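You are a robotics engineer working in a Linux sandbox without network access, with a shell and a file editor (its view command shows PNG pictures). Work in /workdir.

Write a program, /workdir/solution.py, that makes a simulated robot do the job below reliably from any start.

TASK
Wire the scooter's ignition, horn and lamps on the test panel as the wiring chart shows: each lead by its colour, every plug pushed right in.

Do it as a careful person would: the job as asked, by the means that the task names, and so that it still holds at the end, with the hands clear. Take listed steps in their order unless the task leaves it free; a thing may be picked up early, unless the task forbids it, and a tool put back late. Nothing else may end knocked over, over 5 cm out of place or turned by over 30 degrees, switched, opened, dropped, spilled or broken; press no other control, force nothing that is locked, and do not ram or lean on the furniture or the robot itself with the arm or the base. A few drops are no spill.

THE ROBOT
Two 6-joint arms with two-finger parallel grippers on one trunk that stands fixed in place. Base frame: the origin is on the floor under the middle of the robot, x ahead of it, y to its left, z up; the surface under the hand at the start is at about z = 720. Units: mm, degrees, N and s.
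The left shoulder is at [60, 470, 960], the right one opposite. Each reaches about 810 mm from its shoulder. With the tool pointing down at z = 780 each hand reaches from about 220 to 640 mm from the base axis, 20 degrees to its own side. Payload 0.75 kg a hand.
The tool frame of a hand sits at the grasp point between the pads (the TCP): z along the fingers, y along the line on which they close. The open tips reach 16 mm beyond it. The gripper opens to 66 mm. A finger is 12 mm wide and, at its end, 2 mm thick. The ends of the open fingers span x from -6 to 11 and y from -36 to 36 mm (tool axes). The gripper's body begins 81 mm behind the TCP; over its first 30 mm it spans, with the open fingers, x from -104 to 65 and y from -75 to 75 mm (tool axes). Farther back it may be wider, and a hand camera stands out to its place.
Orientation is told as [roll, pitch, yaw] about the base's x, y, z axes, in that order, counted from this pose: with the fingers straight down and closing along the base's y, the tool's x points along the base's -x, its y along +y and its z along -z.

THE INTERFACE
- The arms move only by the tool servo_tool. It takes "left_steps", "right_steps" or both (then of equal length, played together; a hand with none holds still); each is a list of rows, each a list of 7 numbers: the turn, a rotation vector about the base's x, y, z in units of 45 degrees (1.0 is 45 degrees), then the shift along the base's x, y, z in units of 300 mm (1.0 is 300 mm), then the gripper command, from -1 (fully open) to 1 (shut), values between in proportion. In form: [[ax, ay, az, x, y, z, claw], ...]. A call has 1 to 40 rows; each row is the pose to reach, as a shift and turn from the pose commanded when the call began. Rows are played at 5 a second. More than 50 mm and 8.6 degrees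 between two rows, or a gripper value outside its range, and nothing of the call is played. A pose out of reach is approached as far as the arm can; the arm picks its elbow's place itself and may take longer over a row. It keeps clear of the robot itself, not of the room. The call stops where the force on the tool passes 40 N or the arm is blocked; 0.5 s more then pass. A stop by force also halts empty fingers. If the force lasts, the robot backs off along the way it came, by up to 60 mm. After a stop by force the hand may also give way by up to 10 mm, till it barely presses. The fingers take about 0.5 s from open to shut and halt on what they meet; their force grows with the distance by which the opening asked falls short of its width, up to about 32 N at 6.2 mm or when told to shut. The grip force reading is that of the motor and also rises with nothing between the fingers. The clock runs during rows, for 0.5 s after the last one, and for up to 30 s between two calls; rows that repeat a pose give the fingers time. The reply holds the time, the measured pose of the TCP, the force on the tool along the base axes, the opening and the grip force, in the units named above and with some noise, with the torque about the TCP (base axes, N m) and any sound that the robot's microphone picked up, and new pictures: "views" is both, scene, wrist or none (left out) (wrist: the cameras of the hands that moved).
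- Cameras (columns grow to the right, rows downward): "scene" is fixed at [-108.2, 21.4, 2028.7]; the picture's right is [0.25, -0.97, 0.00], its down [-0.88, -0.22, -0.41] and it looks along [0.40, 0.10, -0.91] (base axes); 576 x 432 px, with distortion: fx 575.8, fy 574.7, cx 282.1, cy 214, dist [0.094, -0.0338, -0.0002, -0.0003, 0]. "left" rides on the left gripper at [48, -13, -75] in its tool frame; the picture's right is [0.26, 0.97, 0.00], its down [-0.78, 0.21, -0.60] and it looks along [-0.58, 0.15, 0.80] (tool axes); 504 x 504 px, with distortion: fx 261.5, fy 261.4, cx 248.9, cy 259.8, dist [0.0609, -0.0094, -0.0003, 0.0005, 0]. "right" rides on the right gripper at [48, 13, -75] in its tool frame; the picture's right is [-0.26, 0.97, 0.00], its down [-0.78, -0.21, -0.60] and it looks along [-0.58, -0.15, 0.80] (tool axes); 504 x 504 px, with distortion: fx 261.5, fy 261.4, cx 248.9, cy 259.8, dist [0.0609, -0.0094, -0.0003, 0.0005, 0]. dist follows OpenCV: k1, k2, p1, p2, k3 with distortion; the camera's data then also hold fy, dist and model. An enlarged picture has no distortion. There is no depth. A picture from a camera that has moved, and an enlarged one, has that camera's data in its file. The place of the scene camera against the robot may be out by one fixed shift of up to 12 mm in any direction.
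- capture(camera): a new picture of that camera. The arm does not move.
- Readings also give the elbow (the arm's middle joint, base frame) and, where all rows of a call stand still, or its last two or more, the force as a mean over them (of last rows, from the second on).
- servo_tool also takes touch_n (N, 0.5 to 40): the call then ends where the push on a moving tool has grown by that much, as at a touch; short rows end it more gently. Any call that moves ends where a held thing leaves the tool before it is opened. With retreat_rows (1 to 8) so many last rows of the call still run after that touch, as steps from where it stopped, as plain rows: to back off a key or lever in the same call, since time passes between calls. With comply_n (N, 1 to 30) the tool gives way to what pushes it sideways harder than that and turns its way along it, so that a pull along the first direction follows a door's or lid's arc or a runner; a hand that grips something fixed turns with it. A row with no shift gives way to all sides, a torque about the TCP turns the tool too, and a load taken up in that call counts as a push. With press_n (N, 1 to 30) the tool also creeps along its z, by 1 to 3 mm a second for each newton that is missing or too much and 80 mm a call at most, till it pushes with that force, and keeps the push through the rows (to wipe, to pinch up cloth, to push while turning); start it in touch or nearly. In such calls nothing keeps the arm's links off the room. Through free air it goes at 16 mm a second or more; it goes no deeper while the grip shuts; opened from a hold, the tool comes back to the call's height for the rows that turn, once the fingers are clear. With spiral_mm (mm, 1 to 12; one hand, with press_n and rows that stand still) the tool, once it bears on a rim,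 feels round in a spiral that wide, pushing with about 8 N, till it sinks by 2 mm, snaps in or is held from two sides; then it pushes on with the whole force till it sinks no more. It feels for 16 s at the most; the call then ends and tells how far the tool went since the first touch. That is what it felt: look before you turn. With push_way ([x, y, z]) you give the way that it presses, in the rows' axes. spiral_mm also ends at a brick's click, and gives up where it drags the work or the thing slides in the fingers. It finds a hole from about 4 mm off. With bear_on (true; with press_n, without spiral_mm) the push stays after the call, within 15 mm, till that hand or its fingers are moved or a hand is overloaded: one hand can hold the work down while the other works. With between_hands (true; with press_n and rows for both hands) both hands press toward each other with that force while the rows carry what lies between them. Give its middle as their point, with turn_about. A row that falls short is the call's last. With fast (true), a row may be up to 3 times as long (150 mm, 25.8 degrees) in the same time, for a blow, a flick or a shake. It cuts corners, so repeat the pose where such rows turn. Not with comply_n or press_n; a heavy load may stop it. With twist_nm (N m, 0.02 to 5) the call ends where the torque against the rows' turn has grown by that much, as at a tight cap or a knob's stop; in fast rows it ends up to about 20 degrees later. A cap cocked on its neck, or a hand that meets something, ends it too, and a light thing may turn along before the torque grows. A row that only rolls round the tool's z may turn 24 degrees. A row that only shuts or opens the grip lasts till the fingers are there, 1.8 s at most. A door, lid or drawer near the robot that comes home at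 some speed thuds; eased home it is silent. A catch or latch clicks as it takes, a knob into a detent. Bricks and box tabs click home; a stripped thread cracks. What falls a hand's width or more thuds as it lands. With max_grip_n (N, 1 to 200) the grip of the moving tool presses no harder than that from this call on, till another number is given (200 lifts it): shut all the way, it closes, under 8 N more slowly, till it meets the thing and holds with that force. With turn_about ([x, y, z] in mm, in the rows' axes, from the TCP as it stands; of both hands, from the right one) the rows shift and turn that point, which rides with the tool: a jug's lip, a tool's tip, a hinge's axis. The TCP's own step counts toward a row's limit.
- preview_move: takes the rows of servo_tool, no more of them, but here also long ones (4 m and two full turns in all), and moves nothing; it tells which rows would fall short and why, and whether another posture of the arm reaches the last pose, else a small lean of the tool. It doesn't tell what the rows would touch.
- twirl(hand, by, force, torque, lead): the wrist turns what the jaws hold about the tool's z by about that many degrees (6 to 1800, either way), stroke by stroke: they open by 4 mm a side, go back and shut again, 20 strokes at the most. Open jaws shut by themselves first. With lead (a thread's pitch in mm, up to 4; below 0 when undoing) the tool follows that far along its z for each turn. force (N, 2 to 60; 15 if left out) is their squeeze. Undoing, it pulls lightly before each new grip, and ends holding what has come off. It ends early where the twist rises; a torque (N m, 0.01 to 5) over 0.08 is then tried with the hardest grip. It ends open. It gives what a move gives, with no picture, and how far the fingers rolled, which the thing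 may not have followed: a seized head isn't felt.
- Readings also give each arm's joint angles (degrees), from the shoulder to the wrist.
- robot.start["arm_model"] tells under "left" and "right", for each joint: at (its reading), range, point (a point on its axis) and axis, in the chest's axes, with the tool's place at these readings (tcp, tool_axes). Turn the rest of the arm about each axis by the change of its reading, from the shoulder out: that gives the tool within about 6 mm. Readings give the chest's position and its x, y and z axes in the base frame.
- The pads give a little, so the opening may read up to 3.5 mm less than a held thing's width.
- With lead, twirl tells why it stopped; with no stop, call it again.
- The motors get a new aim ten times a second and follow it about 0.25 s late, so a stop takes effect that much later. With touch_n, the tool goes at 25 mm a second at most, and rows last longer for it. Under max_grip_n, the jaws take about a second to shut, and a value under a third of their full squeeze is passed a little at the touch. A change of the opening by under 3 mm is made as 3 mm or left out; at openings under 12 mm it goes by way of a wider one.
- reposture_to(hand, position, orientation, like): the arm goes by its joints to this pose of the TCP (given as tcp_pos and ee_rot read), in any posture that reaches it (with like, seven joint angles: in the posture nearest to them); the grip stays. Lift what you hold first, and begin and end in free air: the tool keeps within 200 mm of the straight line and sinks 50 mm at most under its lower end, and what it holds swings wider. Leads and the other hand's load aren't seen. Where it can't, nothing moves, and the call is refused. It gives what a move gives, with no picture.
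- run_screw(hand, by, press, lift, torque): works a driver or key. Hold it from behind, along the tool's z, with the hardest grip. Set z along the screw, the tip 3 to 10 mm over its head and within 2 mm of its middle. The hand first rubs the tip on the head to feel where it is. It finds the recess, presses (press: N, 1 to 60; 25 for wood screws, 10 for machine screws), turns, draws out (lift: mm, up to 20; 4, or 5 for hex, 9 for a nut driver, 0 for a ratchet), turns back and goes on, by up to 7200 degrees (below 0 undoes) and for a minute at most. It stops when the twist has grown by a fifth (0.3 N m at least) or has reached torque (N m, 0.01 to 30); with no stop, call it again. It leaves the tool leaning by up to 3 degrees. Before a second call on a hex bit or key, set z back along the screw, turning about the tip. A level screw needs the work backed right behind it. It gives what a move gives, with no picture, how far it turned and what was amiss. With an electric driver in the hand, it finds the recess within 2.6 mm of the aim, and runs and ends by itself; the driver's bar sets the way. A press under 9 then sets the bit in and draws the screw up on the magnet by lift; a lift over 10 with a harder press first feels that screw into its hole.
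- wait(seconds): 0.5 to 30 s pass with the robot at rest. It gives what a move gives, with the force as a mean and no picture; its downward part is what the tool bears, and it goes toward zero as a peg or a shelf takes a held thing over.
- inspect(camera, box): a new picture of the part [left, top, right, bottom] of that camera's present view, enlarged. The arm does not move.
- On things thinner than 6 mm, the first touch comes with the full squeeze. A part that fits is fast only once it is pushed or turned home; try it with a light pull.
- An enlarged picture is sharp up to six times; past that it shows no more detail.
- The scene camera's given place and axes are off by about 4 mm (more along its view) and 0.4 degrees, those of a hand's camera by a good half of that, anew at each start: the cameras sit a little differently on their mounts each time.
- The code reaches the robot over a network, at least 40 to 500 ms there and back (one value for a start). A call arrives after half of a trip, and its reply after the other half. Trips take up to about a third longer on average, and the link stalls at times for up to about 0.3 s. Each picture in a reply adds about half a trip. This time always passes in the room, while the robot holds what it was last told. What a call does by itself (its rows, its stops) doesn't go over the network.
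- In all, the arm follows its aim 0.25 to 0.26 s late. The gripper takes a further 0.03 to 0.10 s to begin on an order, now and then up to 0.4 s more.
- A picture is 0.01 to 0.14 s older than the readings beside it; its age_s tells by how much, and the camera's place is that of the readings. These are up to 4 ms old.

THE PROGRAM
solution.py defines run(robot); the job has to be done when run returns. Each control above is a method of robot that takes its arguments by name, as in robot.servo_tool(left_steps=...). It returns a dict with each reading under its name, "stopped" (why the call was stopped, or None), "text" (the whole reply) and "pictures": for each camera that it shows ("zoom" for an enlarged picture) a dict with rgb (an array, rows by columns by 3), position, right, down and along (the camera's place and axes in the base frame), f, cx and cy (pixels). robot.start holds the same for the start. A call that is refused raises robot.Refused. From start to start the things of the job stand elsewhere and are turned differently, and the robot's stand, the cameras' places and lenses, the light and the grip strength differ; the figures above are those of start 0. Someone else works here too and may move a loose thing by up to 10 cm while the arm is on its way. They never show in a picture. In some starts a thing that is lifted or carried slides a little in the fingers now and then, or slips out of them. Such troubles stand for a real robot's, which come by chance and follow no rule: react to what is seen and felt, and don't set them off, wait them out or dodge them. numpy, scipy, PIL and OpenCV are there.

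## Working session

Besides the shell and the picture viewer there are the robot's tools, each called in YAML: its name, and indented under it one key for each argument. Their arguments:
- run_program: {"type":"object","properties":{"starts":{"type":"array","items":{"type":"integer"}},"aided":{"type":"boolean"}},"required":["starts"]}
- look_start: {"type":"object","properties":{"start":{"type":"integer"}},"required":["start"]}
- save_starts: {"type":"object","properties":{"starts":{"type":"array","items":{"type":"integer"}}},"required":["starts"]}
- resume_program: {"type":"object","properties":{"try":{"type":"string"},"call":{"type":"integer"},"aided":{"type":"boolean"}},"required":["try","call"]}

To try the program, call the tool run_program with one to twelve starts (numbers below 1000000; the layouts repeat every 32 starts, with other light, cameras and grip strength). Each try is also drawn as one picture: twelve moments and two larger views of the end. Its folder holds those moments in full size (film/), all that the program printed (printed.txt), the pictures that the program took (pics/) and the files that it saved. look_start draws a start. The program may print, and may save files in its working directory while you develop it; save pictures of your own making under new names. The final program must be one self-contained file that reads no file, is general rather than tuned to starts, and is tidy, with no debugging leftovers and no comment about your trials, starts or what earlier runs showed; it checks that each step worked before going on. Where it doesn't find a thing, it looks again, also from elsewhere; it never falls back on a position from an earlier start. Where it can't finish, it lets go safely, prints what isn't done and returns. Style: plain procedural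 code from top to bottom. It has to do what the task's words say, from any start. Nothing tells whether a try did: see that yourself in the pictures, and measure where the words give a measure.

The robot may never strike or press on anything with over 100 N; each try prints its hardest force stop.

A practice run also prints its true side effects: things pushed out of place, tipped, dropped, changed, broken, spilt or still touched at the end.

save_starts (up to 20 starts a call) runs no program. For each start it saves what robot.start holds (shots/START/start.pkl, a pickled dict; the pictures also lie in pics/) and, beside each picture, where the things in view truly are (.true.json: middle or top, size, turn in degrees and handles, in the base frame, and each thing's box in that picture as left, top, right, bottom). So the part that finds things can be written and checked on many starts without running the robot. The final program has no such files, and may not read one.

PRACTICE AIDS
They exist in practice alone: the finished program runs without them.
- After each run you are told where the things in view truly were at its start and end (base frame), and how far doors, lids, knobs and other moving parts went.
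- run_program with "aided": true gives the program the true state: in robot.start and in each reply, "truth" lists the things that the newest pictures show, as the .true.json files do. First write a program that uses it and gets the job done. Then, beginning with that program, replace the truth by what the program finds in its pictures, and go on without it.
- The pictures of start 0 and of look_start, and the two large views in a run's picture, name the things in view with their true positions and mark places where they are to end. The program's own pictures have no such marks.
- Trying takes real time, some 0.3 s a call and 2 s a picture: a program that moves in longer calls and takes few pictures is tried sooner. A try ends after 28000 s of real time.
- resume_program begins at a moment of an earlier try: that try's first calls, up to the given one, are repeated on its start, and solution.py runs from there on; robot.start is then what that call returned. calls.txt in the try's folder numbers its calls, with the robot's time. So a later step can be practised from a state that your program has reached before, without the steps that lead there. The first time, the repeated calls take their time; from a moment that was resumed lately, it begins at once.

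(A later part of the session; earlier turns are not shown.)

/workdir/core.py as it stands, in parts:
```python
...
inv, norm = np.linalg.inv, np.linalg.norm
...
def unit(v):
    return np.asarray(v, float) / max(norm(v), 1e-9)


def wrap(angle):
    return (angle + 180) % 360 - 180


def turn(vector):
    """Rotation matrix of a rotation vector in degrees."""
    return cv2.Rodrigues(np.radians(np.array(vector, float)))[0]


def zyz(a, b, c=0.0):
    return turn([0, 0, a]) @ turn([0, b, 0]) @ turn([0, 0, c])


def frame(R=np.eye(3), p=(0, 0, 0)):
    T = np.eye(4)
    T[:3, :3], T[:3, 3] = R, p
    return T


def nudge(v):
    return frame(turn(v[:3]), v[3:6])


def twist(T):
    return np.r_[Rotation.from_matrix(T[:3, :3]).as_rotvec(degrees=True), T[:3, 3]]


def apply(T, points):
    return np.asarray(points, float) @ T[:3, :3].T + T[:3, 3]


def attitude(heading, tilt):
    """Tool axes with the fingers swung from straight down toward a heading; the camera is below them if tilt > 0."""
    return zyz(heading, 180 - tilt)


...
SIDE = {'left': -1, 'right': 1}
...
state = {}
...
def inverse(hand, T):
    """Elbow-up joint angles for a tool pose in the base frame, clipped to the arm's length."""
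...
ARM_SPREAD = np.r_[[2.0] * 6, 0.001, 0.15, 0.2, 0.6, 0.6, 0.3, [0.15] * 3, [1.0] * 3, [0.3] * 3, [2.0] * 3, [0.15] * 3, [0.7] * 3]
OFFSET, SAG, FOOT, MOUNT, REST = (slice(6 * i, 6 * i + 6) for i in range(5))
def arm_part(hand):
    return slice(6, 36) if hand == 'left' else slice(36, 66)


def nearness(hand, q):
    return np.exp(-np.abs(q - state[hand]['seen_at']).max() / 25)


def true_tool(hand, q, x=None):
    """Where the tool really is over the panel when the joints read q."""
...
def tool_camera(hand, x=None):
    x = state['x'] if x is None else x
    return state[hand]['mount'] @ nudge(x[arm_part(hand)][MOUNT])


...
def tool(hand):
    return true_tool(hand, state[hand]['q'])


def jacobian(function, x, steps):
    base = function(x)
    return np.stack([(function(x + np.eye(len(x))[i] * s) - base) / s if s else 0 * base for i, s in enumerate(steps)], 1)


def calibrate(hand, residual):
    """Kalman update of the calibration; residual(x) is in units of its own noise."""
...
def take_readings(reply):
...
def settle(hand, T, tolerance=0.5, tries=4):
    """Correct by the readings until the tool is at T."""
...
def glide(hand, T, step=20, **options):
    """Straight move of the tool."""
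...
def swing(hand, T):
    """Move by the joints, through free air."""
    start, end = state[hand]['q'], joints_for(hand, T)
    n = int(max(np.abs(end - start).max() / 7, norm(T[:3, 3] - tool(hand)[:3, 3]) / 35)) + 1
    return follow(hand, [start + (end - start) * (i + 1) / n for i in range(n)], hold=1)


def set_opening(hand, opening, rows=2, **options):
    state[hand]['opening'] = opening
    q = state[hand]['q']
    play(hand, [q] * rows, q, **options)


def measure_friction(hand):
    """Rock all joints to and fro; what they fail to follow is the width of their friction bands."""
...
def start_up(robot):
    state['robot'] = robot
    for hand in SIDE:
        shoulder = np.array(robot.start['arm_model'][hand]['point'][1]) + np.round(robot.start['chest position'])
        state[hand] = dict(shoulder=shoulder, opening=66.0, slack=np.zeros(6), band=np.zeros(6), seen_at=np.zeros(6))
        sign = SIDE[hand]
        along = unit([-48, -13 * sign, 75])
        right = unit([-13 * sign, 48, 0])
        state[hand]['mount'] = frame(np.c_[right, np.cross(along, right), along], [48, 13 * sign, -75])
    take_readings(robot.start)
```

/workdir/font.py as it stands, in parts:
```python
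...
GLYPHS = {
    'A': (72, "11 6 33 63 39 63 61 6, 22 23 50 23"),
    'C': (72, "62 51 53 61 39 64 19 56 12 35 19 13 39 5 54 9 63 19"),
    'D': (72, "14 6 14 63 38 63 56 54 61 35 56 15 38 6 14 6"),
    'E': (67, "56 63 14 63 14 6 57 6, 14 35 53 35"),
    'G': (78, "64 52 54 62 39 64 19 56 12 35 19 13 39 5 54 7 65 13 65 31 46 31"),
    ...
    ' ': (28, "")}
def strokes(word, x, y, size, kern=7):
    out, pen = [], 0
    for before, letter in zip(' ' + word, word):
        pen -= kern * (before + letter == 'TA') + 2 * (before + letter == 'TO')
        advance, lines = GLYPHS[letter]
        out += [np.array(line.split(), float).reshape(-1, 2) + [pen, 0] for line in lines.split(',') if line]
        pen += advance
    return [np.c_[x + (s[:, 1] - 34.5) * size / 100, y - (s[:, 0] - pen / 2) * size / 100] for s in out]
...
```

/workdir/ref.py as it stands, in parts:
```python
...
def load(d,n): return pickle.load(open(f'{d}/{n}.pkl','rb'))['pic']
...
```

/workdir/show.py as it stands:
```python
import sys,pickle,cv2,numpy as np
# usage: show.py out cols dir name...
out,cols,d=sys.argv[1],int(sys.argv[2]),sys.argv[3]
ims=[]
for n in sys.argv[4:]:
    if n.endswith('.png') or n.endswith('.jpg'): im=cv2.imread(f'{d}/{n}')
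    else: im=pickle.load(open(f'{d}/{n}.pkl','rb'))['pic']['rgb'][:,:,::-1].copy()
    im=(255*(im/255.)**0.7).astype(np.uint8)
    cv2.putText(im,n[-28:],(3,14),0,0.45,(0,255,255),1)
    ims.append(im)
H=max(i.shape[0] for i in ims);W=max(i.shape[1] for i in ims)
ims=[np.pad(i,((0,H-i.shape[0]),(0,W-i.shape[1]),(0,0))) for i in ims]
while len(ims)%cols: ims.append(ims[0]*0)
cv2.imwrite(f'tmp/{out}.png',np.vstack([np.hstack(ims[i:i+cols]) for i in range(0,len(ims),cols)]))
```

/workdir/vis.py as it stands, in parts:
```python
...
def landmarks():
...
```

```bash
cd /workdir; python3 - <<'EOF'
s=open('core.py').read()
old=s[s.index("        sign = SIDE[hand]\n"):s.index("    take_readings(robot.start)")]
s=s.replace(old,"""        right, along = unit([-0.256 * SIDE[hand], 0.9667, 0]), unit([-0.5768, -0.1528 * SIDE[hand], 0.8025])
        state[hand]['mount'] = frame(np.c_[right, np.cross(along, right), along], [47.7, 12.65 * SIDE[hand], -75.25])
""")
open('core.py','w').write(s)
f=open('font.py').read()
glyphs=f[f.index('GLYPHS'):f.index('def strokes')]
open('panel.py','w').write('''

# ---------------------------------------------------------------- the panel
# Places on the panel are counted from its middle at the level of the sockets: x away from the robot, y to the left.

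# Socket: x, y and the type size of the word printed in front of it.
SOCKETS = {
    'MAGNETO IGN': (1, 162, 11.6), 'MAGNETO LIGHT': (1, 122, 11.35), 'COIL IGN': (1, 62, 11.6),
    'COIL STOP': (1, 22, 10.05), 'HORN HORN': (1, -50, 9.2), 'HEADLAMP HEAD': (1, -140, 9.7),
    'SWITCH IN': (-67, 115, 12.65), 'SWITCH STOP': (-67, 75, 10.05), 'SWITCH HORN': (-67, 35, 9.2),
    'SWITCH HEAD': (-67, -5, 9.7), 'SWITCH TAIL': (-67, -45, 12.7), 'TAIL LAMP TAIL': (-67, -115, 12.7)}
CAPTIONS = {
    'MAGNETO': (-28, 141.9, 11.35), 'COIL': (-28, 42, 14.1), 'HORN': (-28, -50, 11.35),
    'HEADLAMP': (-28, -140, 11.7), 'SWITCH': (-95, 35, 12.7), 'TAIL LAMP': (-95, -135, 14.1)}
PLATE_HALF, PLATE_Z, BOARD_Z, SOCKET_HEIGHT = (105, 195), -20.0, -32.0, 764.0

# Letter: advance and pen strokes, in hundredths of the type size.
''' + glyphs + '''

def lettering(word, x, y, size):
    lines, pen = [], 0
    for before, letter in zip(' ' + word, word):
        pen -= {'TA': 7, 'TO': 2}.get(before + letter, 0)
        advance, strokes = GLYPHS[letter]
        lines += [np.array(s.split(), float).reshape(-1, 2) + [pen, 0] for s in strokes.split(',') if s]
        pen += advance
    return [np.c_[x - 0.07 + (s[:, 1] - 34.5) * size / 100, y - (s[:, 0] - pen / 2) * size / 100] for s in lines]


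def draw_mark(centre, half, lines, width):
    n = np.round((np.array(half) + 4) * 12).astype(int)
    ink = np.zeros(2 * n + 1, np.uint8)
    points = [np.round(((s - centre[:2]) * 12 + n)[:, ::-1] * 16).astype(np.int32) for s in lines]
    cv2.polylines(ink, points, False, 255, round(width * 12), cv2.LINE_AA, 4)
    return dict(centre=np.array(centre, float), half=np.array(half), ink=ink.astype(np.float32))


def draw_marks():
    """The socket rings and pieces of the printed words: the landmarks by which a camera finds its place."""
    angles = np.radians(np.arange(0, 361, 15))
    ring = 2.55 * np.c_[np.cos(angles), np.sin(angles)]
    marks = [draw_mark((x, y, 0), (5, 5), [ring + [x, y]], 0.85) for x, y, _ in SOCKETS.values()]
    words = [(name.split()[-1], x - 14, y, size, 0) for name, (x, y, size) in SOCKETS.items()]
    for word, x, y, size, z in words + [(name, *place, PLATE_Z) for name, place in CAPTIONS.items()]:
        lines = lettering(word, x, y, size)
        across = np.vstack(lines)[:, 1]
        cuts = np.linspace(across.min() - 2.5, across.max() + 2.5, max(1, round((np.ptp(across) + 5) / 17)) + 1)
        marks += [draw_mark((x, (a + b) / 2, z), (0.345 * size + 1, (b - a) / 2), lines, 0.13 * size) for a, b in zip(cuts, cuts[1:])]
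    return marks


# ---------------------------------------------------------------- pictures

def camera_frame(pic):
    u, _, vt = np.linalg.svd(np.array([pic['right'], pic['down'], pic['along']], float).T)
    return frame(u @ vt, pic['position'])


def pixels(pic, points, T=None):
    T = pic['T'] if T is None else T
    c = (np.asarray(points, float) - T[:3, 3]) @ T[:3, :3]
    return c[..., :2] / np.maximum(c[..., 2:], 1.0) * pic['f'] + [pic['cx'], pic['cy']]


def flatten(pic, image, centre, half, k, T=None):
    """A level patch as if seen from straight above, k pixels to the mm; rows run along x, columns along y."""
    n = np.round(np.array(half) * k).astype(int)
    K = np.array([[pic['f'], 0, pic['cx']], [0, pic['f'], pic['cy']], [0, 0, 1]])
    plane = np.array([[0, 1 / k, centre[0] - n[0] / k], [1 / k, 0, centre[1] - n[1] / k], [0, 0, centre[2]], [0, 0, 1]])
    H = K @ inv(pic['T'] if T is None else T)[:3] @ plane
    patch = cv2.warpPerspective(image, H, (2 * n[1] + 1, 2 * n[0] + 1), flags=cv2.INTER_LINEAR | cv2.WARP_INVERSE_MAP)
    patch[H[2, 0] * np.arange(2 * n[1] + 1) + H[2, 1] * np.arange(2 * n[0] + 1)[:, None] + H[2, 2] < 1] = 0
    return patch


def peak(score):
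    """Offset of the best match from the middle of a score map, and its score."""
    i, j = np.unravel_index(np.argmax(score), score.shape)
    if not (0 < i < score.shape[0] - 1 and 0 < j < score.shape[1] - 1):
        return np.zeros(2), 0.0
    s = score[i - 1:i + 2, j - 1:j + 2].astype(float)
    mixed = (s[2, 2] + s[0, 0] - s[0, 2] - s[2, 0]) / 4
    curve = np.array([[s[0, 1] + s[2, 1] - 2 * s[1, 1], mixed], [mixed, s[1, 0] + s[1, 2] - 2 * s[1, 1]]])
    step = -np.linalg.pinv(curve) @ [(s[2, 1] - s[0, 1]) / 2, (s[1, 2] - s[1, 0]) / 2]
    return np.array([i, j]) + step.clip(-1, 1) - np.array(score.shape) // 2, s[1, 1]


def match_mark(pic, grey, T, mark, reach, k):
    """Scores of a landmark at all places within reach of where it is expected; None if it cannot be in view."""
    uv = pixels(pic, mark['centre'] + np.array([[0, 0, 0], [1, 0, 0], [0, 1, 0]]), T)
    J = (uv[1:] - uv[0]).T
    scale = np.linalg.svd(J, compute_uv=False)
    margin = (reach - 5) * scale[0]
    if (mark['centre'] - T[:3, 3]) @ T[:3, 2] < 30 or scale[1] < 0.45:
        return None
    if np.any(uv[0] < -margin) or np.any(uv[0] > np.array(grey.shape[::-1]) + margin):
        return None
    blur = inv(J.T @ J) + np.eye(2) * (0.5 if reach > 8 else 0.15) ** 2
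    grid = np.stack(np.mgrid[-3 * k:3 * k + 1, -3 * k:3 * k + 1], -1) / k
    kernel = np.exp(-0.5 * np.einsum('abi,ij,abj->ab', grid, inv(blur), grid))
    skip, middle, n = 12 // k, np.array(mark['ink'].shape) // 2, np.round(mark['half'] * k).astype(int)
    ink = cv2.GaussianBlur(mark['ink'], (0, 0), 4 / k)[middle[0] % skip::skip, middle[1] % skip::skip]
    low, high = middle // skip - n, middle // skip + n + 1
    template = cv2.filter2D(ink, -1, kernel)[low[0]:high[0], low[1]:high[1]]
    patch = flatten(pic, grey, mark['centre'], (n + round(reach * k)) / k, k, T)
    return np.nan_to_num(cv2.matchTemplate(patch, template, cv2.TM_CCOEFF_NORMED)).clip(-1, 1)


def sight_marks(pic, grey, T, reach):
    """Landmarks found in a picture: their places on the panel, and their pixels."""
    k = 2 if reach > 8 else 3 if reach > 3 else 6
    maps = [(mark['centre'], match_mark(pic, grey, T, mark, reach, k)) for mark in state['marks']]
    maps = [(centre, score) for centre, score in maps if score is not None]
    shift = np.zeros(2)
    if reach > 8 and maps:
        votes = sum(cv2.dilate((score - 0.5).clip(0) ** 2, np.ones((13, 13))) for _, score in maps)
        i, j = np.unravel_index(np.argmax(cv2.GaussianBlur(votes, (0, 0), 2)), votes.shape)
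        maps = [(centre, np.pad(score, 14)[i:i + 29, j:j + 29]) for centre, score in maps]
        shift = (np.array([i, j]) - np.array(votes.shape) // 2) / k
    found = [(centre, *peak(score)) for centre, score in maps]
    found = [(centre, centre + np.r_[shift + offset / k, 0]) for centre, offset, best in found if best > (0.6 if reach > 3 else 0.75)]
    found = np.reshape(found, (-1, 2, 3))
    return found[:, 0], pixels(pic, found[:, 1], T)


def locate(pic, spread, reach):
    """Fit the camera's pose to the landmarks. Gives the pose, the root of its weight and the count of landmarks that agree."""
    grey = pic['rgb'].astype(np.float32).mean(2)
    prior = np.linalg.cholesky(inv(spread)).T
    v = np.zeros(6)
    for r in [reach] + [r for r in (7, 3, 1.5) if r < reach]:
        places, uv = sight_marks(pic, grey, pic['T'] @ nudge(v), r)
        if len(places) < 2:
            return None, None, 0
        noise = np.hypot(0.25, 0.08 * pic['f'] / norm(places - pic['T'][:3, 3], axis=1))[:, None]

        def misses(v):
            return ((pixels(pic, places, pic['T'] @ nudge(v)) - uv) / noise).ravel()

        for tolerance in np.repeat([40, 12, 4] if r >= 3 else [4, 2.5], 3):
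            distance = norm(misses(v).reshape(-1, 2), axis=1)
            weight = np.repeat(1 / np.sqrt(1 + (distance / tolerance) ** 4), 2)
            A = jacobian(misses, v, [0.01] * 6) * weight[:, None]
            v = v - np.linalg.lstsq(np.vstack([A, prior]), np.r_[weight * misses(v), prior @ v], rcond=None)[0]
    u, s, vt = np.linalg.svd(A, full_matrices=False)
    pull = -u.T @ (weight * misses(v))
    return pic['T'] @ nudge(v), (s[:, None] * vt, pull), int((distance < 3).sum())


def look(hand, box=(0, 0, 504, 504), need=3):
    """Take a picture with a hand's camera, and correct the calibration by the landmarks in it."""
    pic = dict(state['robot'].inspect(camera=hand, box=[int(b) for b in box])['pictures']['zoom'], hand=hand)
    arm = state[hand]
    q = arm['q'] = inverse(hand, camera_frame(pic) @ inv(arm['mount']))
    rest = np.arange(len(state['x']))[arm_part(hand)][REST]
    fade = np.ones(len(state['x']))
    fade[rest] = min(nearness(hand, q), 0.98)
    state['x'], state['P'] = state['x'] * fade, state['P'] * np.outer(fade, fade)
    state['P'][rest, rest] += (1 - fade[rest] ** 2) * ARM_SPREAD[REST] ** 2
    arm['seen_at'] = q

    def camera(x):
        return true_tool(hand, q, x) @ tool_camera(hand, x)

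    pic['T'] = camera(state['x'])
    A = jacobian(lambda x: twist(inv(pic['T']) @ camera(x)), state['x'], [0.01] * len(state['x']))
    spread = A @ state['P'] @ A.T
    doubt = np.sqrt(np.trace(spread[:3, :3])) * np.radians(1) * (pic['T'][2, 3] + 100) + np.sqrt(np.trace(spread[3:, 3:]))
    reach = float(np.clip(2 * doubt + 3, 6, 70))
    T, weight, pic['marks'] = locate(pic, spread * 4, reach)
    if pic['marks'] >= (need if reach < 15 else 10):
        calibrate(hand, lambda x: weight[0] @ twist(inv(T) @ camera(x)) - weight[1])
        pic['T'] = camera(state['x'])
    else:
        pic['marks'] = 0
    return pic


def panel_from_afar():
    """The rough place of the blue-grey panel in the scene camera's picture, in the base frame."""
    pic = state['robot'].inspect(camera='scene', box=[0, 0, 576, 432])['pictures']['zoom']
    rgb = cv2.GaussianBlur(pic['rgb'].astype(np.float32), (0, 0), 1)
    blue = np.clip((rgb[..., 2] + rgb[..., 1] - 2 * rgb[..., 0]) / (rgb.sum(2) + 60), -0.1, 0.1)
    centre, k = np.array([500, 0, SOCKET_HEIGHT + PLATE_Z]), 0.25
    plan = flatten(pic, blue, centre, (500, 700), k, camera_frame(pic))
    grid = np.stack(np.mgrid[-40:41, -62:63], -1) / k
    best = (-1, None)
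    for yaw in range(-20, 21, 4):
        inside = np.all(np.abs(grid @ turn([0, 0, yaw])[:2, :2]) < PLATE_HALF, -1)
        offset, score = peak(cv2.matchTemplate(plan, inside.astype(np.float32), cv2.TM_CCOEFF_NORMED))
        if score > best[0]:
            best = score, np.r_[0, 0, yaw, centre[:2] + offset / k, SOCKET_HEIGHT]
    return best
''')
EOF
cat > t3.py <<'EOF'
exec(open('core.py').read()); exec(open('panel.py').read())
import pickle,json
np.set_printoptions(precision=1,suppress=True)
class Rb:
    def inspect(s,camera,box):
        p=dict(s.start['pictures'][camera]); K=np.array([[p['f'],0,p['cx']],[0,p['fy'],p['cy']],[0,0,1]])
        p['rgb']=cv2.undistort(p['rgb'],K,p['dist']); return dict(pictures=dict(zoom=p))
for s in range(32):
    rb=Rb(); rb.start=pickle.load(open(f'shots/{s}/start.pkl','rb')); start_up(rb)
    seen={}
    for c in ('scene','left','right'):
        for t in json.load(open(f'shots/{s}/pics/000_{c}.true.json'))['things']: seen[(t['name'],tuple(t['centre']))]=t
    c=np.mean([k[1] for k in seen if k[0] in('yellow plug','blue plug')],0)+[4.5,0.5,0]
    sc,x=panel_from_afar(); print(s,round(sc,2),x[2],x[3:5]-c[:2],end=' | ')
EOF
python3 t3.py
```

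```text
0 0.76 0.0 [ 6.6 10.6] | 1 0.73 0.0 [ 0.4 10.5] | 2 0.74 0.0 [2.3 6.6] | 3 0.71 0.0 [ 7. -1.] | 4 0.77 0.0 [-9.3  3. ] | 5 0.74 0.0 [ 6.5 -2.3] | 6 0.78 0.0 [ 0.7 16.9] | 7 0.71 0.0 [-1.2 -5.2] | 8 0.75 0.0 [ 3.3 14.2] | 9 0.68 0.0 [12.9  6.2] | 10 0.76 0.0 [1.7 9.2] | 11 0.68 0.0 [ 4.9 13.7] | 12 0.76 0.0 [10.1  1.9] | 13 0.64 0.0 [-6.2  4.5] | 14 0.64 0.0 [9.1 3.8] | 15 0.76 0.0 [-1.6  7.8] | 16 0.65 0.0 [7.9 1.2] | 17 0.73 0.0 [-0.7  4.3] | 18 0.71 0.0 [ 7.2 12.8] | 19 0.72 0.0 [-3.6 -8.5] | 20 0.71 0.0 [11.8  3.1] | 21 0.73 0.0 [ 1.9 -0.3] | 22 0.75 0.0 [-6.7  0.7] | 23 0.73 0.0 [-2.5 13.6] | 24 0.69 0.0 [13.1 -1.4] | 25 0.75 0.0 [17.3 -5.1] | 26 0.64 0.0 [  4.1 -15.1] | 27 0.67 0.0 [10.4  2. ] | 28 0.71 0.0 [ 9.9 10.3] | 29 0.77 0.0 [-4.6 -6.1] | 30 0.7 0.0 [7.3 9.1] | 31 0.7 0.0 [ 6.  10.7] | 
```

```bash
cd /workdir; cat > t4.py <<'EOF'
import pickle,json,numpy as np,cv2,collections
np.set_printoptions(precision=2,suppress=True,linewidth=200)
D=collections.defaultdict(list);tiles=[]
for s in range(32):
    st=pickle.load(open(f'shots/{s}/start.pkl','rb'))
    for c in ('left','right','scene'):
        rgb=st['pictures'][c]['rgb']
        for t in json.load(open(f'shots/{s}/pics/000_{c}.true.json'))['things']:
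            if 'plug' in t['name'] and 'box' in t:
                l,tp,r,b=t['box']
                if r-l<24 or b-tp<9: continue
                px=rgb[(tp+b)//2-1:(tp+b)//2+2,(l+r)//2-1:(l+r)//2+2].reshape(-1,3)
                D[t['name']].append(np.median(px,0))
                if c!='scene': D['board'].append(np.median(rgb[max(0,tp-5):tp-2,l:r].reshape(-1,3),0))
    tiles.append(cv2.resize(st['pictures']['left']['rgb'][:300,100:450,::-1],None,fx=.6,fy=.6))
for k,v in D.items():
    v=np.array(v,np.float32); v=v[np.isfinite(v).all(1)]; hsv=cv2.cvtColor(v[None]/255,cv2.COLOR_RGB2HSV)[0]
    hsv[:,0]=(hsv[:,0]+30)%360-30
    print(k,len(v),'H',np.percentile(hsv[:,0],[3,20,50,80,97]),'S',np.percentile(hsv[:,1],[3,20,50,80,97]),'V',np.percentile(hsv[:,2],[3,50,97]))
cv2.imwrite('tmp/a.png',np.vstack([np.hstack(tiles[i:i+8]) for i in range(0,32,8)]))
EOF
python3 t4.py 2>/dev/null
```

```text
red plug 61 H [2.06 2.88 3.31 3.9  4.36] S [0.66 0.72 0.75 0.78 0.8 ] V [0.51 0.74 0.93]
board 297 H [31.11 32.63 34.74 36.52 39.43] S [0.3  0.34 0.38 0.42 0.46] V [0.3  0.47 0.59]
yellow plug 64 H [44.3  46.13 47.38 49.29 52.38] S [0.68 0.81 0.86 0.89 0.91] V [0.62 0.86 1.  ]
white plug 58 H [  0.    34.5   42.68  67.17 151.74] S [0.   0.02 0.06 0.11 0.16] V [0.66 0.91 1.  ]
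green plug 80 H [127.77 130.   131.08 133.17 135.19] S [0.46 0.58 0.62 0.64 0.68] V [0.48 0.55 0.7 ]
blue plug 79 H [219.34 220.15 221.08 221.59 222.97] S [0.56 0.61 0.67 0.74 0.78] V [0.61 0.79 0.95]
```

View /workdir/tmp/a.png

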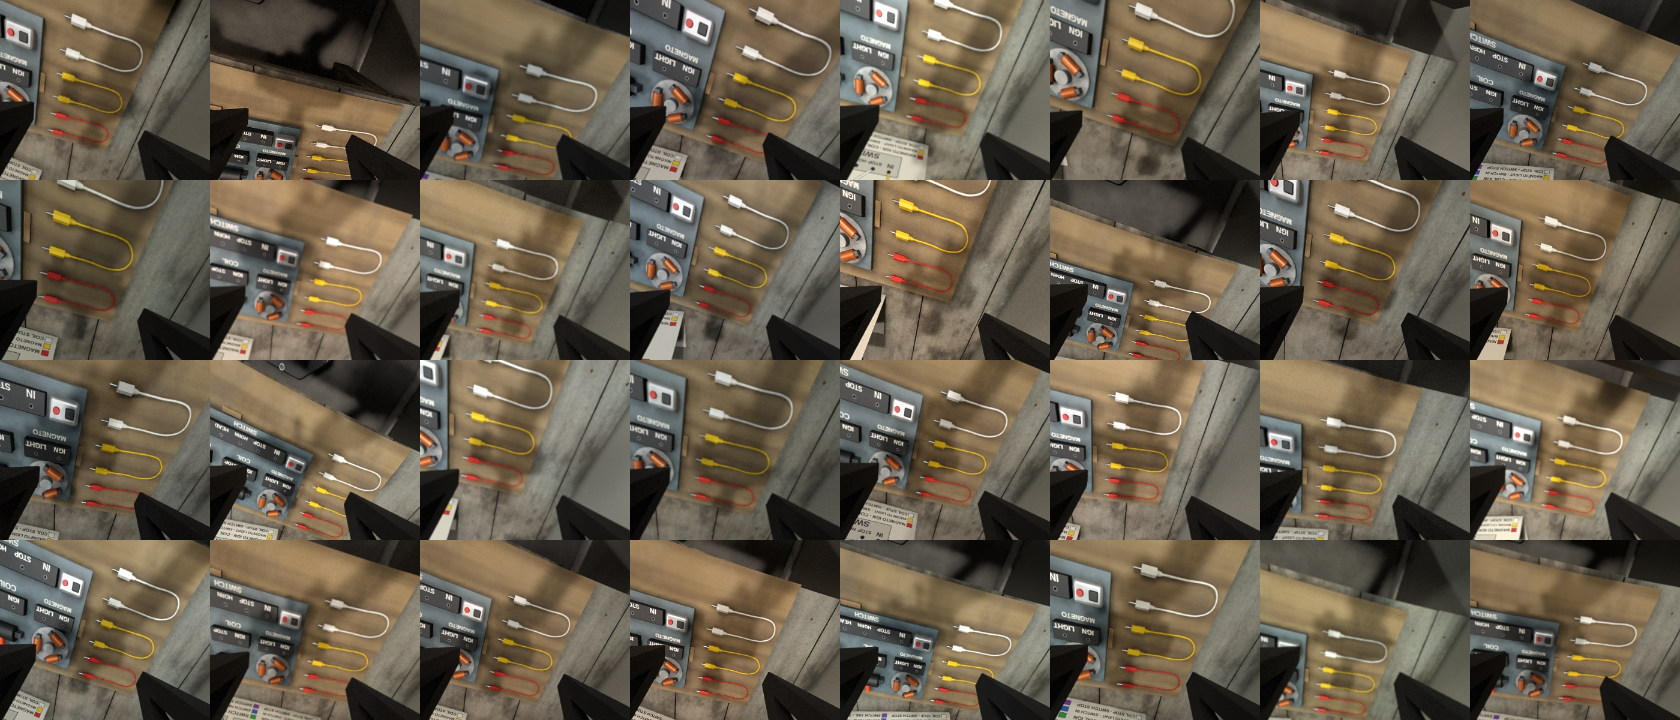

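```bash
cd /workdir; cat > plug.py <<'EOF'


# ---------------------------------------------------------------- plugs
# A plug's frame sits in the middle of its eight-sided body, z toward the pin, x out of one of the flats.

RADIUS, BODY, PIN_TIP, TAIL = 7.0, 12.5, 26.5, 22.5
HUES = {'red': (3, 10, 0.5), 'yellow': (48, 7, 0.6), 'green': (131, 25, 0.35), 'blue': (221, 11, 0.45), 'purple': (284, 25, 0.35)}


def colour_map(rgb, colour):
    """How much each pixel looks like a lead of this colour, from 0 to 1."""
    hue, saturation, value = cv2.split(cv2.cvtColor(cv2.GaussianBlur(rgb, (0, 0), 0.7).astype(np.float32) / 255, cv2.COLOR_RGB2HSV))
    if colour == 'white':
        return np.clip((0.26 - saturation) / 0.08, 0, 1) * np.clip((value - 0.42) / 0.2, 0, 1)
    middle, width, least = HUES[colour]
    return (np.clip((width - np.abs(wrap(hue - middle))) / 4 + 0.5, 0, 1) * np.clip((saturation - least) / 0.15 + 0.5, 0, 1)
            * np.clip((value - 0.1) / 0.08, 0, 1))


def lying_plug(x, y, z, heading):
    return frame(zyz(heading, 90, 180), (x, y, z))


def heading_of(v):
    return np.degrees(np.arctan2(v[1], v[0]))


def plug_template(heading, k):
    grid = np.stack(np.mgrid[-28 * k:28 * k + 1, -28 * k:28 * k + 1], -1) / k @ turn([0, 0, heading])[:2, :2]
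    along, across = grid[..., 0], np.abs(grid[..., 1])
    width = np.where(along > -BODY, RADIUS + 0.3, np.interp(along, [-TAIL - 0.1, -TAIL, -BODY], [1.5, 2.5, 4.5]))
    inside = np.clip((width - across) * k + 0.5, 0, 1) * np.clip((BODY - along) * k + 0.5, 0, 1) * (along > -TAIL - 3)
    around = (1 - inside) * (across < 12) * (along > -TAIL - 3) * (along < BODY + 7) * ((along < BODY) | (across > 2))
    return (inside / inside.sum() - around / around.sum()).astype(np.float32)


def find_plugs(pic, colour, centre, half, least=0.6):
    """Plugs of a colour that lie flat, with their axis at centre's height, best first."""
    k = 1
    plan = flatten(pic, colour_map(pic['rgb'], colour), centre, (half[0] + 28, half[1] + 28), k)
    headings = np.arange(0, 360, 10)
    scores = np.stack([cv2.matchTemplate(plan, plug_template(a, k), cv2.TM_CCORR) for a in headings])
    found = []
    while scores.max() > least and len(found) < 6:
        n, i, j = np.unravel_index(np.argmax(scores), scores.shape)
        a, b, c = scores[n - 1, i, j], scores[n, i, j], scores[(n + 1) % 36, i, j]
        offset = (np.array([i, j]) - np.array(scores.shape[1:]) // 2) / k
        found.append((b, lying_plug(*(centre[:2] + offset), centre[2], headings[n] + 5 * (a - c) / (a - 2 * b + c - 1e-6))))
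        scores[:, max(0, i - 13):i + 14, max(0, j - 13):j + 14] = 0
    return found
EOF
cat > dev.py <<'EOF'


import pickle
np.set_printoptions(precision=2, suppress=True, linewidth=200)
def keep(name, pic):
    pickle.dump(dict(pic=pic, state={k: v for k, v in state.items() if k not in ('robot', 'marks', 'reply')}), open(name + '.pkl', 'wb'))
def dump(name='state'):
    pickle.dump({k: v for k, v in state.items() if k not in ('robot', 'marks', 'reply')}, open(name + '.pkl', 'wb'))
def restore(robot, data):
    import base64, zlib
    state.update(pickle.loads(zlib.decompress(base64.b64decode(data)))); state['robot'] = robot; state['marks'] = draw_marks()
def scene(name, centre, half=200):
    pic = state['robot'].start['pictures'].get('scene') if 'scenecam' not in state else state['scenecam']
    pic = state['scenecam'] = {k: v for k, v in pic.items() if k != 'rgb'}
    c = apply(nudge(state['x'][:6]), centre)
    u, v = pixels(pic, c, camera_frame(pic)); w = min(half * pic['f'] / norm(c - pic['position']), 288)
    u = np.clip(u, w, 576 - w); v = np.clip(v, .75 * w, 432 - .75 * w)
    keep(name, state['robot'].inspect(camera='scene', box=[int(u - w), int(v - .75 * w), int(u + w), int(v + .75 * w)])['pictures']['zoom'])
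def say(h, what, T=None):
    t = tool(h); r = state['reply']
    print(what, 'tcp', t[:3, 3], 'q', state[h]['q'].round(1), 'miss', None if T is None else np.r_[twist(t @ inv(T))[:3], t[:3, 3] - T[:3, 3]], 'F', state[h]['force'], 'gap', state[h]['gap'], 't', r['clock'], r['stopped'] or '')
def begin(robot):
    start_up(robot); state['marks'] = draw_marks()
    state['x'] = np.zeros(66); state['P'] = np.diag(np.r_[0.1, 0.1, 2, 15, 15, 1, ARM_SPREAD, ARM_SPREAD] ** 2)
    state['x'][:6] = panel_from_afar()[1]
def grasp_pose(plug, tilt=40, height=-2.5, ahead=2.0):
    R = turn([0, -90 + tilt, 0]) 
    return plug @ frame(R, np.array([height, 0, ahead]) - 16 * R[:, 2])
EOF
cat > e5.py <<'EOF'
def run(robot):
    begin(robot); h = 'left'
    measure_friction(h); print('band', state[h]['band'])
    swing('right', inv(nudge(state['x'][:6])) @ frame(attitude(0, 0), (330, -380, 950)))
    for p, R in (((-10, 90, 190), attitude(0, 0)), ((-30, 200, 110), attitude(90, -30))):
        T = frame(R, p); swing(h, T); say(h, 'swing', T); pic = look(h); print('marks', pic['marks']); say(h, 'seen', T)
    print(state['x'][:36])
    plugs = find_plugs(pic, 'yellow', np.array([0, 250, BOARD_Z + 7]), (120, 60))
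    for s, P in plugs: print(s, P[:3, 3], heading_of(P[:3, 2]))
    P = max((P for _, P in plugs), key=lambda P: P[0, 3])
    G = grasp_pose(P); state[h]['opening'] = 30
    T = frame(p=(0, 0, 40)) @ G; glide(h, T, hold=1); say(h, 'hover', T); settle(h, T); say(h, 'hover', T)
    pic = look(h); keep('hover', pic); print('marks', pic['marks']); say(h, 'seen', T)
    plugs = find_plugs(pic, 'yellow', P[:3, 3], (10, 10))
    for s, P in plugs: print(s, P[:3, 3], heading_of(P[:3, 2]))
    G = grasp_pose(plugs[0][1])
    T = frame(p=(0, 0, 6)) @ G; glide(h, T, step=10, hold=1); say(h, 'low', T); settle(h, T); say(h, 'low', T)
    glide(h, G, step=3, hold=1); say(h, 'down', G); settle(h, G, tries=2); say(h, 'down', G)
    pic = look(h); keep('down', pic); print('marks', pic['marks']); say(h, 'seen', G)
    scene('s0', P[:3, 3] + [0, 40, 40], 130)
    set_opening(h, 0, rows=4); say(h, 'shut', G); print(state['reply']['text'])
    keep('shut', look(h, (170, 110, 370, 310)))
    T = frame(p=(0, 0, 70)) @ G; glide(h, T, hold=1); say(h, 'up', T)
    keep('up', look(h, (170, 110, 370, 310))); scene('s1', P[:3, 3] + [0, 40, 40], 130)
    glide(h, frame(attitude(30, 10), (0, 150, 70))); say(h, 'mid')
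    T = frame(attitude(15, 50), (-8, 120, 55)); glide(h, T, hold=1); say(h, 'over', T)
    pic = look(h); keep('over', pic); print('marks', pic['marks']); scene('s2', (0, 180, 30), 180)
    dump()
EOF
cat > mk.sh <<'EOF'
#!/bin/bash
# mk.sh exp.py [statefile]
cd /workdir
cat core.py panel.py plug.py $( [ -f job.py ] && echo job.py ) dev.py > solution.py
if [ -n "$2" ]; then python3 -c "
import base64,zlib;print('DATA =',repr(base64.b64encode(zlib.compress(open('$2','rb').read())).decode()))" >> solution.py; fi
cat $1 >> solution.py
python3 -m py_compile solution.py
EOF
chmod +x mk.sh; ./mk.sh e5.py
```

```text
(no output)
```

run_program:
  starts: [7]

```text
start 7: the program ran to its end; ended at 44 s after 34 calls; force stops 0; side effects: el yellow b is still touched; picture: runs/008_start7/film.png
truly, at the start (base frame, mm): red lead middle [520.0, 468.0, 735.0]; red plug middle [496.0, 385.0, 739.0], turned 0.0 degrees; red plug middle [544.0, 385.0, 739.0], turned 0.0 degrees; yellow lead middle [430.0, 468.0, 735.0]; yellow plug middle [406.0, 385.0, 739.0], turned 0.0 degrees; yellow plug middle [454.0, 385.0, 739.0], turned 0.0 degrees; white lead middle [339.0, 468.0, 735.0]; white plug middle [316.0, 385.0, 739.0], turned 0.0 degrees; white plug middle [364.0, 385.0, 739.0], turned 0.0 degrees; green lead middle [519.0, -200.0, 735.0]; green plug middle [494.0, -116.0, 739.0], turned 0.0 degrees; green plug middle [542.0, -116.0, 739.0], turned 0.0 degrees; blue lead middle [429.0, -200.0, 735.0]; blue plug middle [404.0, -116.0, 739.0], turned 0.0 degrees; blue plug middle [452.0, -116.0, 739.0], turned 0.0 degrees; purple lead middle [338.0, -200.0, 735.0]
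truly, at the end (base frame, mm): red lead middle [520.0, 468.0, 735.0]; red plug middle [496.0, 385.0, 739.0], turned 0.0 degrees; red plug middle [544.0, 385.0, 739.0], turned 0.0 degrees; yellow lead middle [476.0, 319.0, 819.0]; yellow plug middle [405.0, 362.0, 743.0], turned 106.0 degrees; yellow plug middle [442.0, 262.0, 814.0], turned -158.0 degrees; white lead middle [339.0, 468.0, 735.0]; white plug middle [316.0, 385.0, 739.0], turned 0.0 degrees; white plug middle [364.0, 385.0, 739.0], turned 0.0 degrees; green lead middle [519.0, -200.0, 735.0]; green plug middle [494.0, -116.0, 739.0], turned 0.0 degrees; green plug middle [542.0, -116.0, 739.0], turned 0.0 degrees; blue lead middle [429.0, -200.0, 735.0]; blue plug middle [404.0, -116.0, 739.0], turned 0.0 degrees; blue plug middle [452.0, -116.0, 739.0], turned 0.0 degrees; purple lead middle [338.0, -200.0, 735.0]
 tcp [ 21.77 260.39  25.07] q [  6.8  32.2 109.  -48.2  56.7 -45.9] miss [-0.03 -0.2   0.06  1.75  0.1   0.31] F [ 3.5  1.2 -0.6] gap 29.9 t 22.0 
marks 3
seen tcp [ 23.61 258.89  26.59] q [  6.8  32.1 109.1 -48.2  56.7 -45.8] miss [ 0.11 -0.06 -0.03  3.59 -1.39  1.83] F [ 3.5  1.2 -0.6] gap 29.9 t 22.0 
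0.89364475 [ 21. 253. -25.] -89.4340193271637
low tcp [ 18.96 260.37  -8.67] q [  7.   36.9 109.8 -51.2  53.1 -41.1] miss [ 0.29  0.12 -0.   -1.96 -0.92  0.57] F [1.6 0.2 2. ] gap 29.9 t 24.2 
low tcp [ 20.78 260.2  -10.07] q [  7.1  37.4 109.4 -51.7  53.3 -40.7] miss [-0.11 -0.02  0.03 -0.14 -1.09 -0.83] F [ 2.9 -0.2 -3.2] gap 29.9 t 28.7 
down tcp [ 22.16 260.83 -14.09] q [  7.2  38.1 109.  -51.9  52.9 -40.3] miss [-0.01 -0.1   0.19  1.24 -0.46  1.15] F [-3.   0.2  2. ] gap 29.9 t 30.1 
down tcp [ 21.86 261.83 -15.1 ] q [  7.3  38.2 109.  -51.8  52.9 -40.1] miss [-0.   -0.1   0.09  0.94  0.54  0.14] F [-0.5 -0.2 -1.8] gap 29.9 t 32.4 
marks 0
seen tcp [ 21.72 261.53 -15.02] q [  7.3  38.2 109.1 -51.9  52.8 -40. ] miss [ 0.02 -0.16  0.11  0.8   0.25  0.22] F [-0.5 -0.2 -1.8] gap 29.9 t 32.4 
shut tcp [ 23.33 261.75 -15.2 ] q [  7.2  38.2 108.9 -51.9  52.5 -40.2] miss [ 0.29 -0.34  0.29  2.41  0.46  0.04] F [-0.8  0.4  0. ] gap 12.6 t 34.7 
clock: 34.7
left_tcp_pos: [451.9, 393.4, 751.4]
left_ee_rot: [-2.0, 39.0, 86.6]
left_ft_force: [-0.8, 0.4, 0.0]
left_mean force: [0.68, 0.24, -0.34]
left_ft_torque: [0.02, -0.04, 0.07]
left_finger_gap: 12.6
left_grasp_force: 32.8
left_joint angles: [-7.2, 38.3, 0.0, 108.9, 52.0, 52.6, 40.1]
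left_elbow: [291.1, 499.1, 1158.1]
right_tcp_pos: [328.3, -378.9, 954.5]
right_ee_rot: [0.7, 0.6, 0.1]
right_ft_force: [2.3, 0.9, 0.5]
right_mean force: [2.92, 1.21, 0.49]
right_ft_torque: [-0.09, 0.08, 0.03]
right_finger_gap: 65.9
right_grasp_force: 0.1
right_joint angles: [18.1, -10.1, 0.0, 121.9, 1.0, 68.5, 17.7]
right_elbow: [65.9, -468.0, 1266.0]
left joints allow a turn about the tool's z of: [210.0, -130.0]
chest position: [0.0, 0.1, 959.9]
chest axes: [[1.0, 0.0, 0.0], [0.0, 1.0, 0.0], [0.0, 0.0, 1.0]]
up tcp [ 20.08 260.48  52.35] q [  7.2  28.3 109.7 -46.8  59.6 -48.7] miss [-0.4   0.36 -0.5  -0.84 -0.8  -2.4 ] F [ 0.3 -0.7 -3.1] gap 12.6 t 36.8 
mid tcp [  2.43 153.09  71.29] q [-30.4  20.6 107.1  12.2  47.7 -64.6] miss None F [-1.5  0.7  0.3] gap 12.6 t 40.7 
over tcp [ -6.49 121.95  55.69] q [ -49.9   24.6  124.2   87.6   44.2 -135.9] miss [ 0.16 -0.13 -0.48  1.51  1.95  0.69] F [ 0.9 -0.4  1. ] gap 12.6 t 43.2 
marks 0
```

```bash
cd /workdir; head -14 runs/008_start7/printed.txt | cut -c1-220; python3 show.py a 4 runs/008_start7 hover down shut up s0 s1 s2 over
```

```text
band [0.17 0.58 0.39 0.16 0.23 0.03]
swing tcp [-11.12  89.56 186.6 ] q [-34.9  18.2  86.4   0.1  75.6 -34.9] miss [ 0.2   0.1  -0.   -1.12 -0.44 -3.4 ] F [-3.5  2.8  0.1] gap 65.9 t 10.3 
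marks 25
seen tcp [-12.88  86.5  179.39] q [-34.9  18.1  86.5   0.1  75.5 -35. ] miss [ -0.81   0.83   2.6   -2.88  -3.5  -10.61] F [-3.5  2.8  0.1] gap 65.9 t 10.3 
swing tcp [-31.53 201.49 112.35] q [ -7.3  10.7 117.8 -35.4  54.6 -72.7] miss [ 1.04  0.5   0.6  -1.53  1.49  2.35] F [ 4.9 -0.7 -1.5] gap 65.9 t 14.9 
marks 16
seen tcp [-28.26 198.07 114.06] q [ -7.3  10.6 117.9 -35.4  54.6 -72.7] miss [ 0.56  0.87  0.07  1.74 -1.93  4.06] F [ 4.9 -0.7 -1.5] gap 65.9 t 14.9 
[  0.06   0.03  -0.52 432.22 131.13 764.53   0.35   0.98  -0.35  -1.29  -0.05  -1.34   0.    -0.03  -0.03  -0.13  -0.1   -0.    -0.07   0.01   0.     0.    -0.01  -0.53   0.08   0.07  -0.03   1.82
  -2.2    1.89  -0.02   0.05   0.04   0.12   0.02   0.29]
0.89514685 [ 20. 252. -25.] -90.10606824606657
0.89192057 [-27. 252. -25.] -89.20238834619522
hover tcp [ 20.2  259.57  26.39] q [  6.8  31.9 109.3 -48.4  56.8 -46.1] miss [-0.22  0.05  0.27  0.18 -0.71  1.63] F [-4.2 -0.3  1.5] gap 29.9 t 17.5 
hover tcp [ 21.77 260.39  25.07] q [  6.8  32.2 109.  -48.2  56.7 -45.9] miss [-0.03 -0.2   0.06  1.75  0.1   0.31] F [ 3.5  1.2 -0.6] gap 29.9 t 22.0 
marks 3
```

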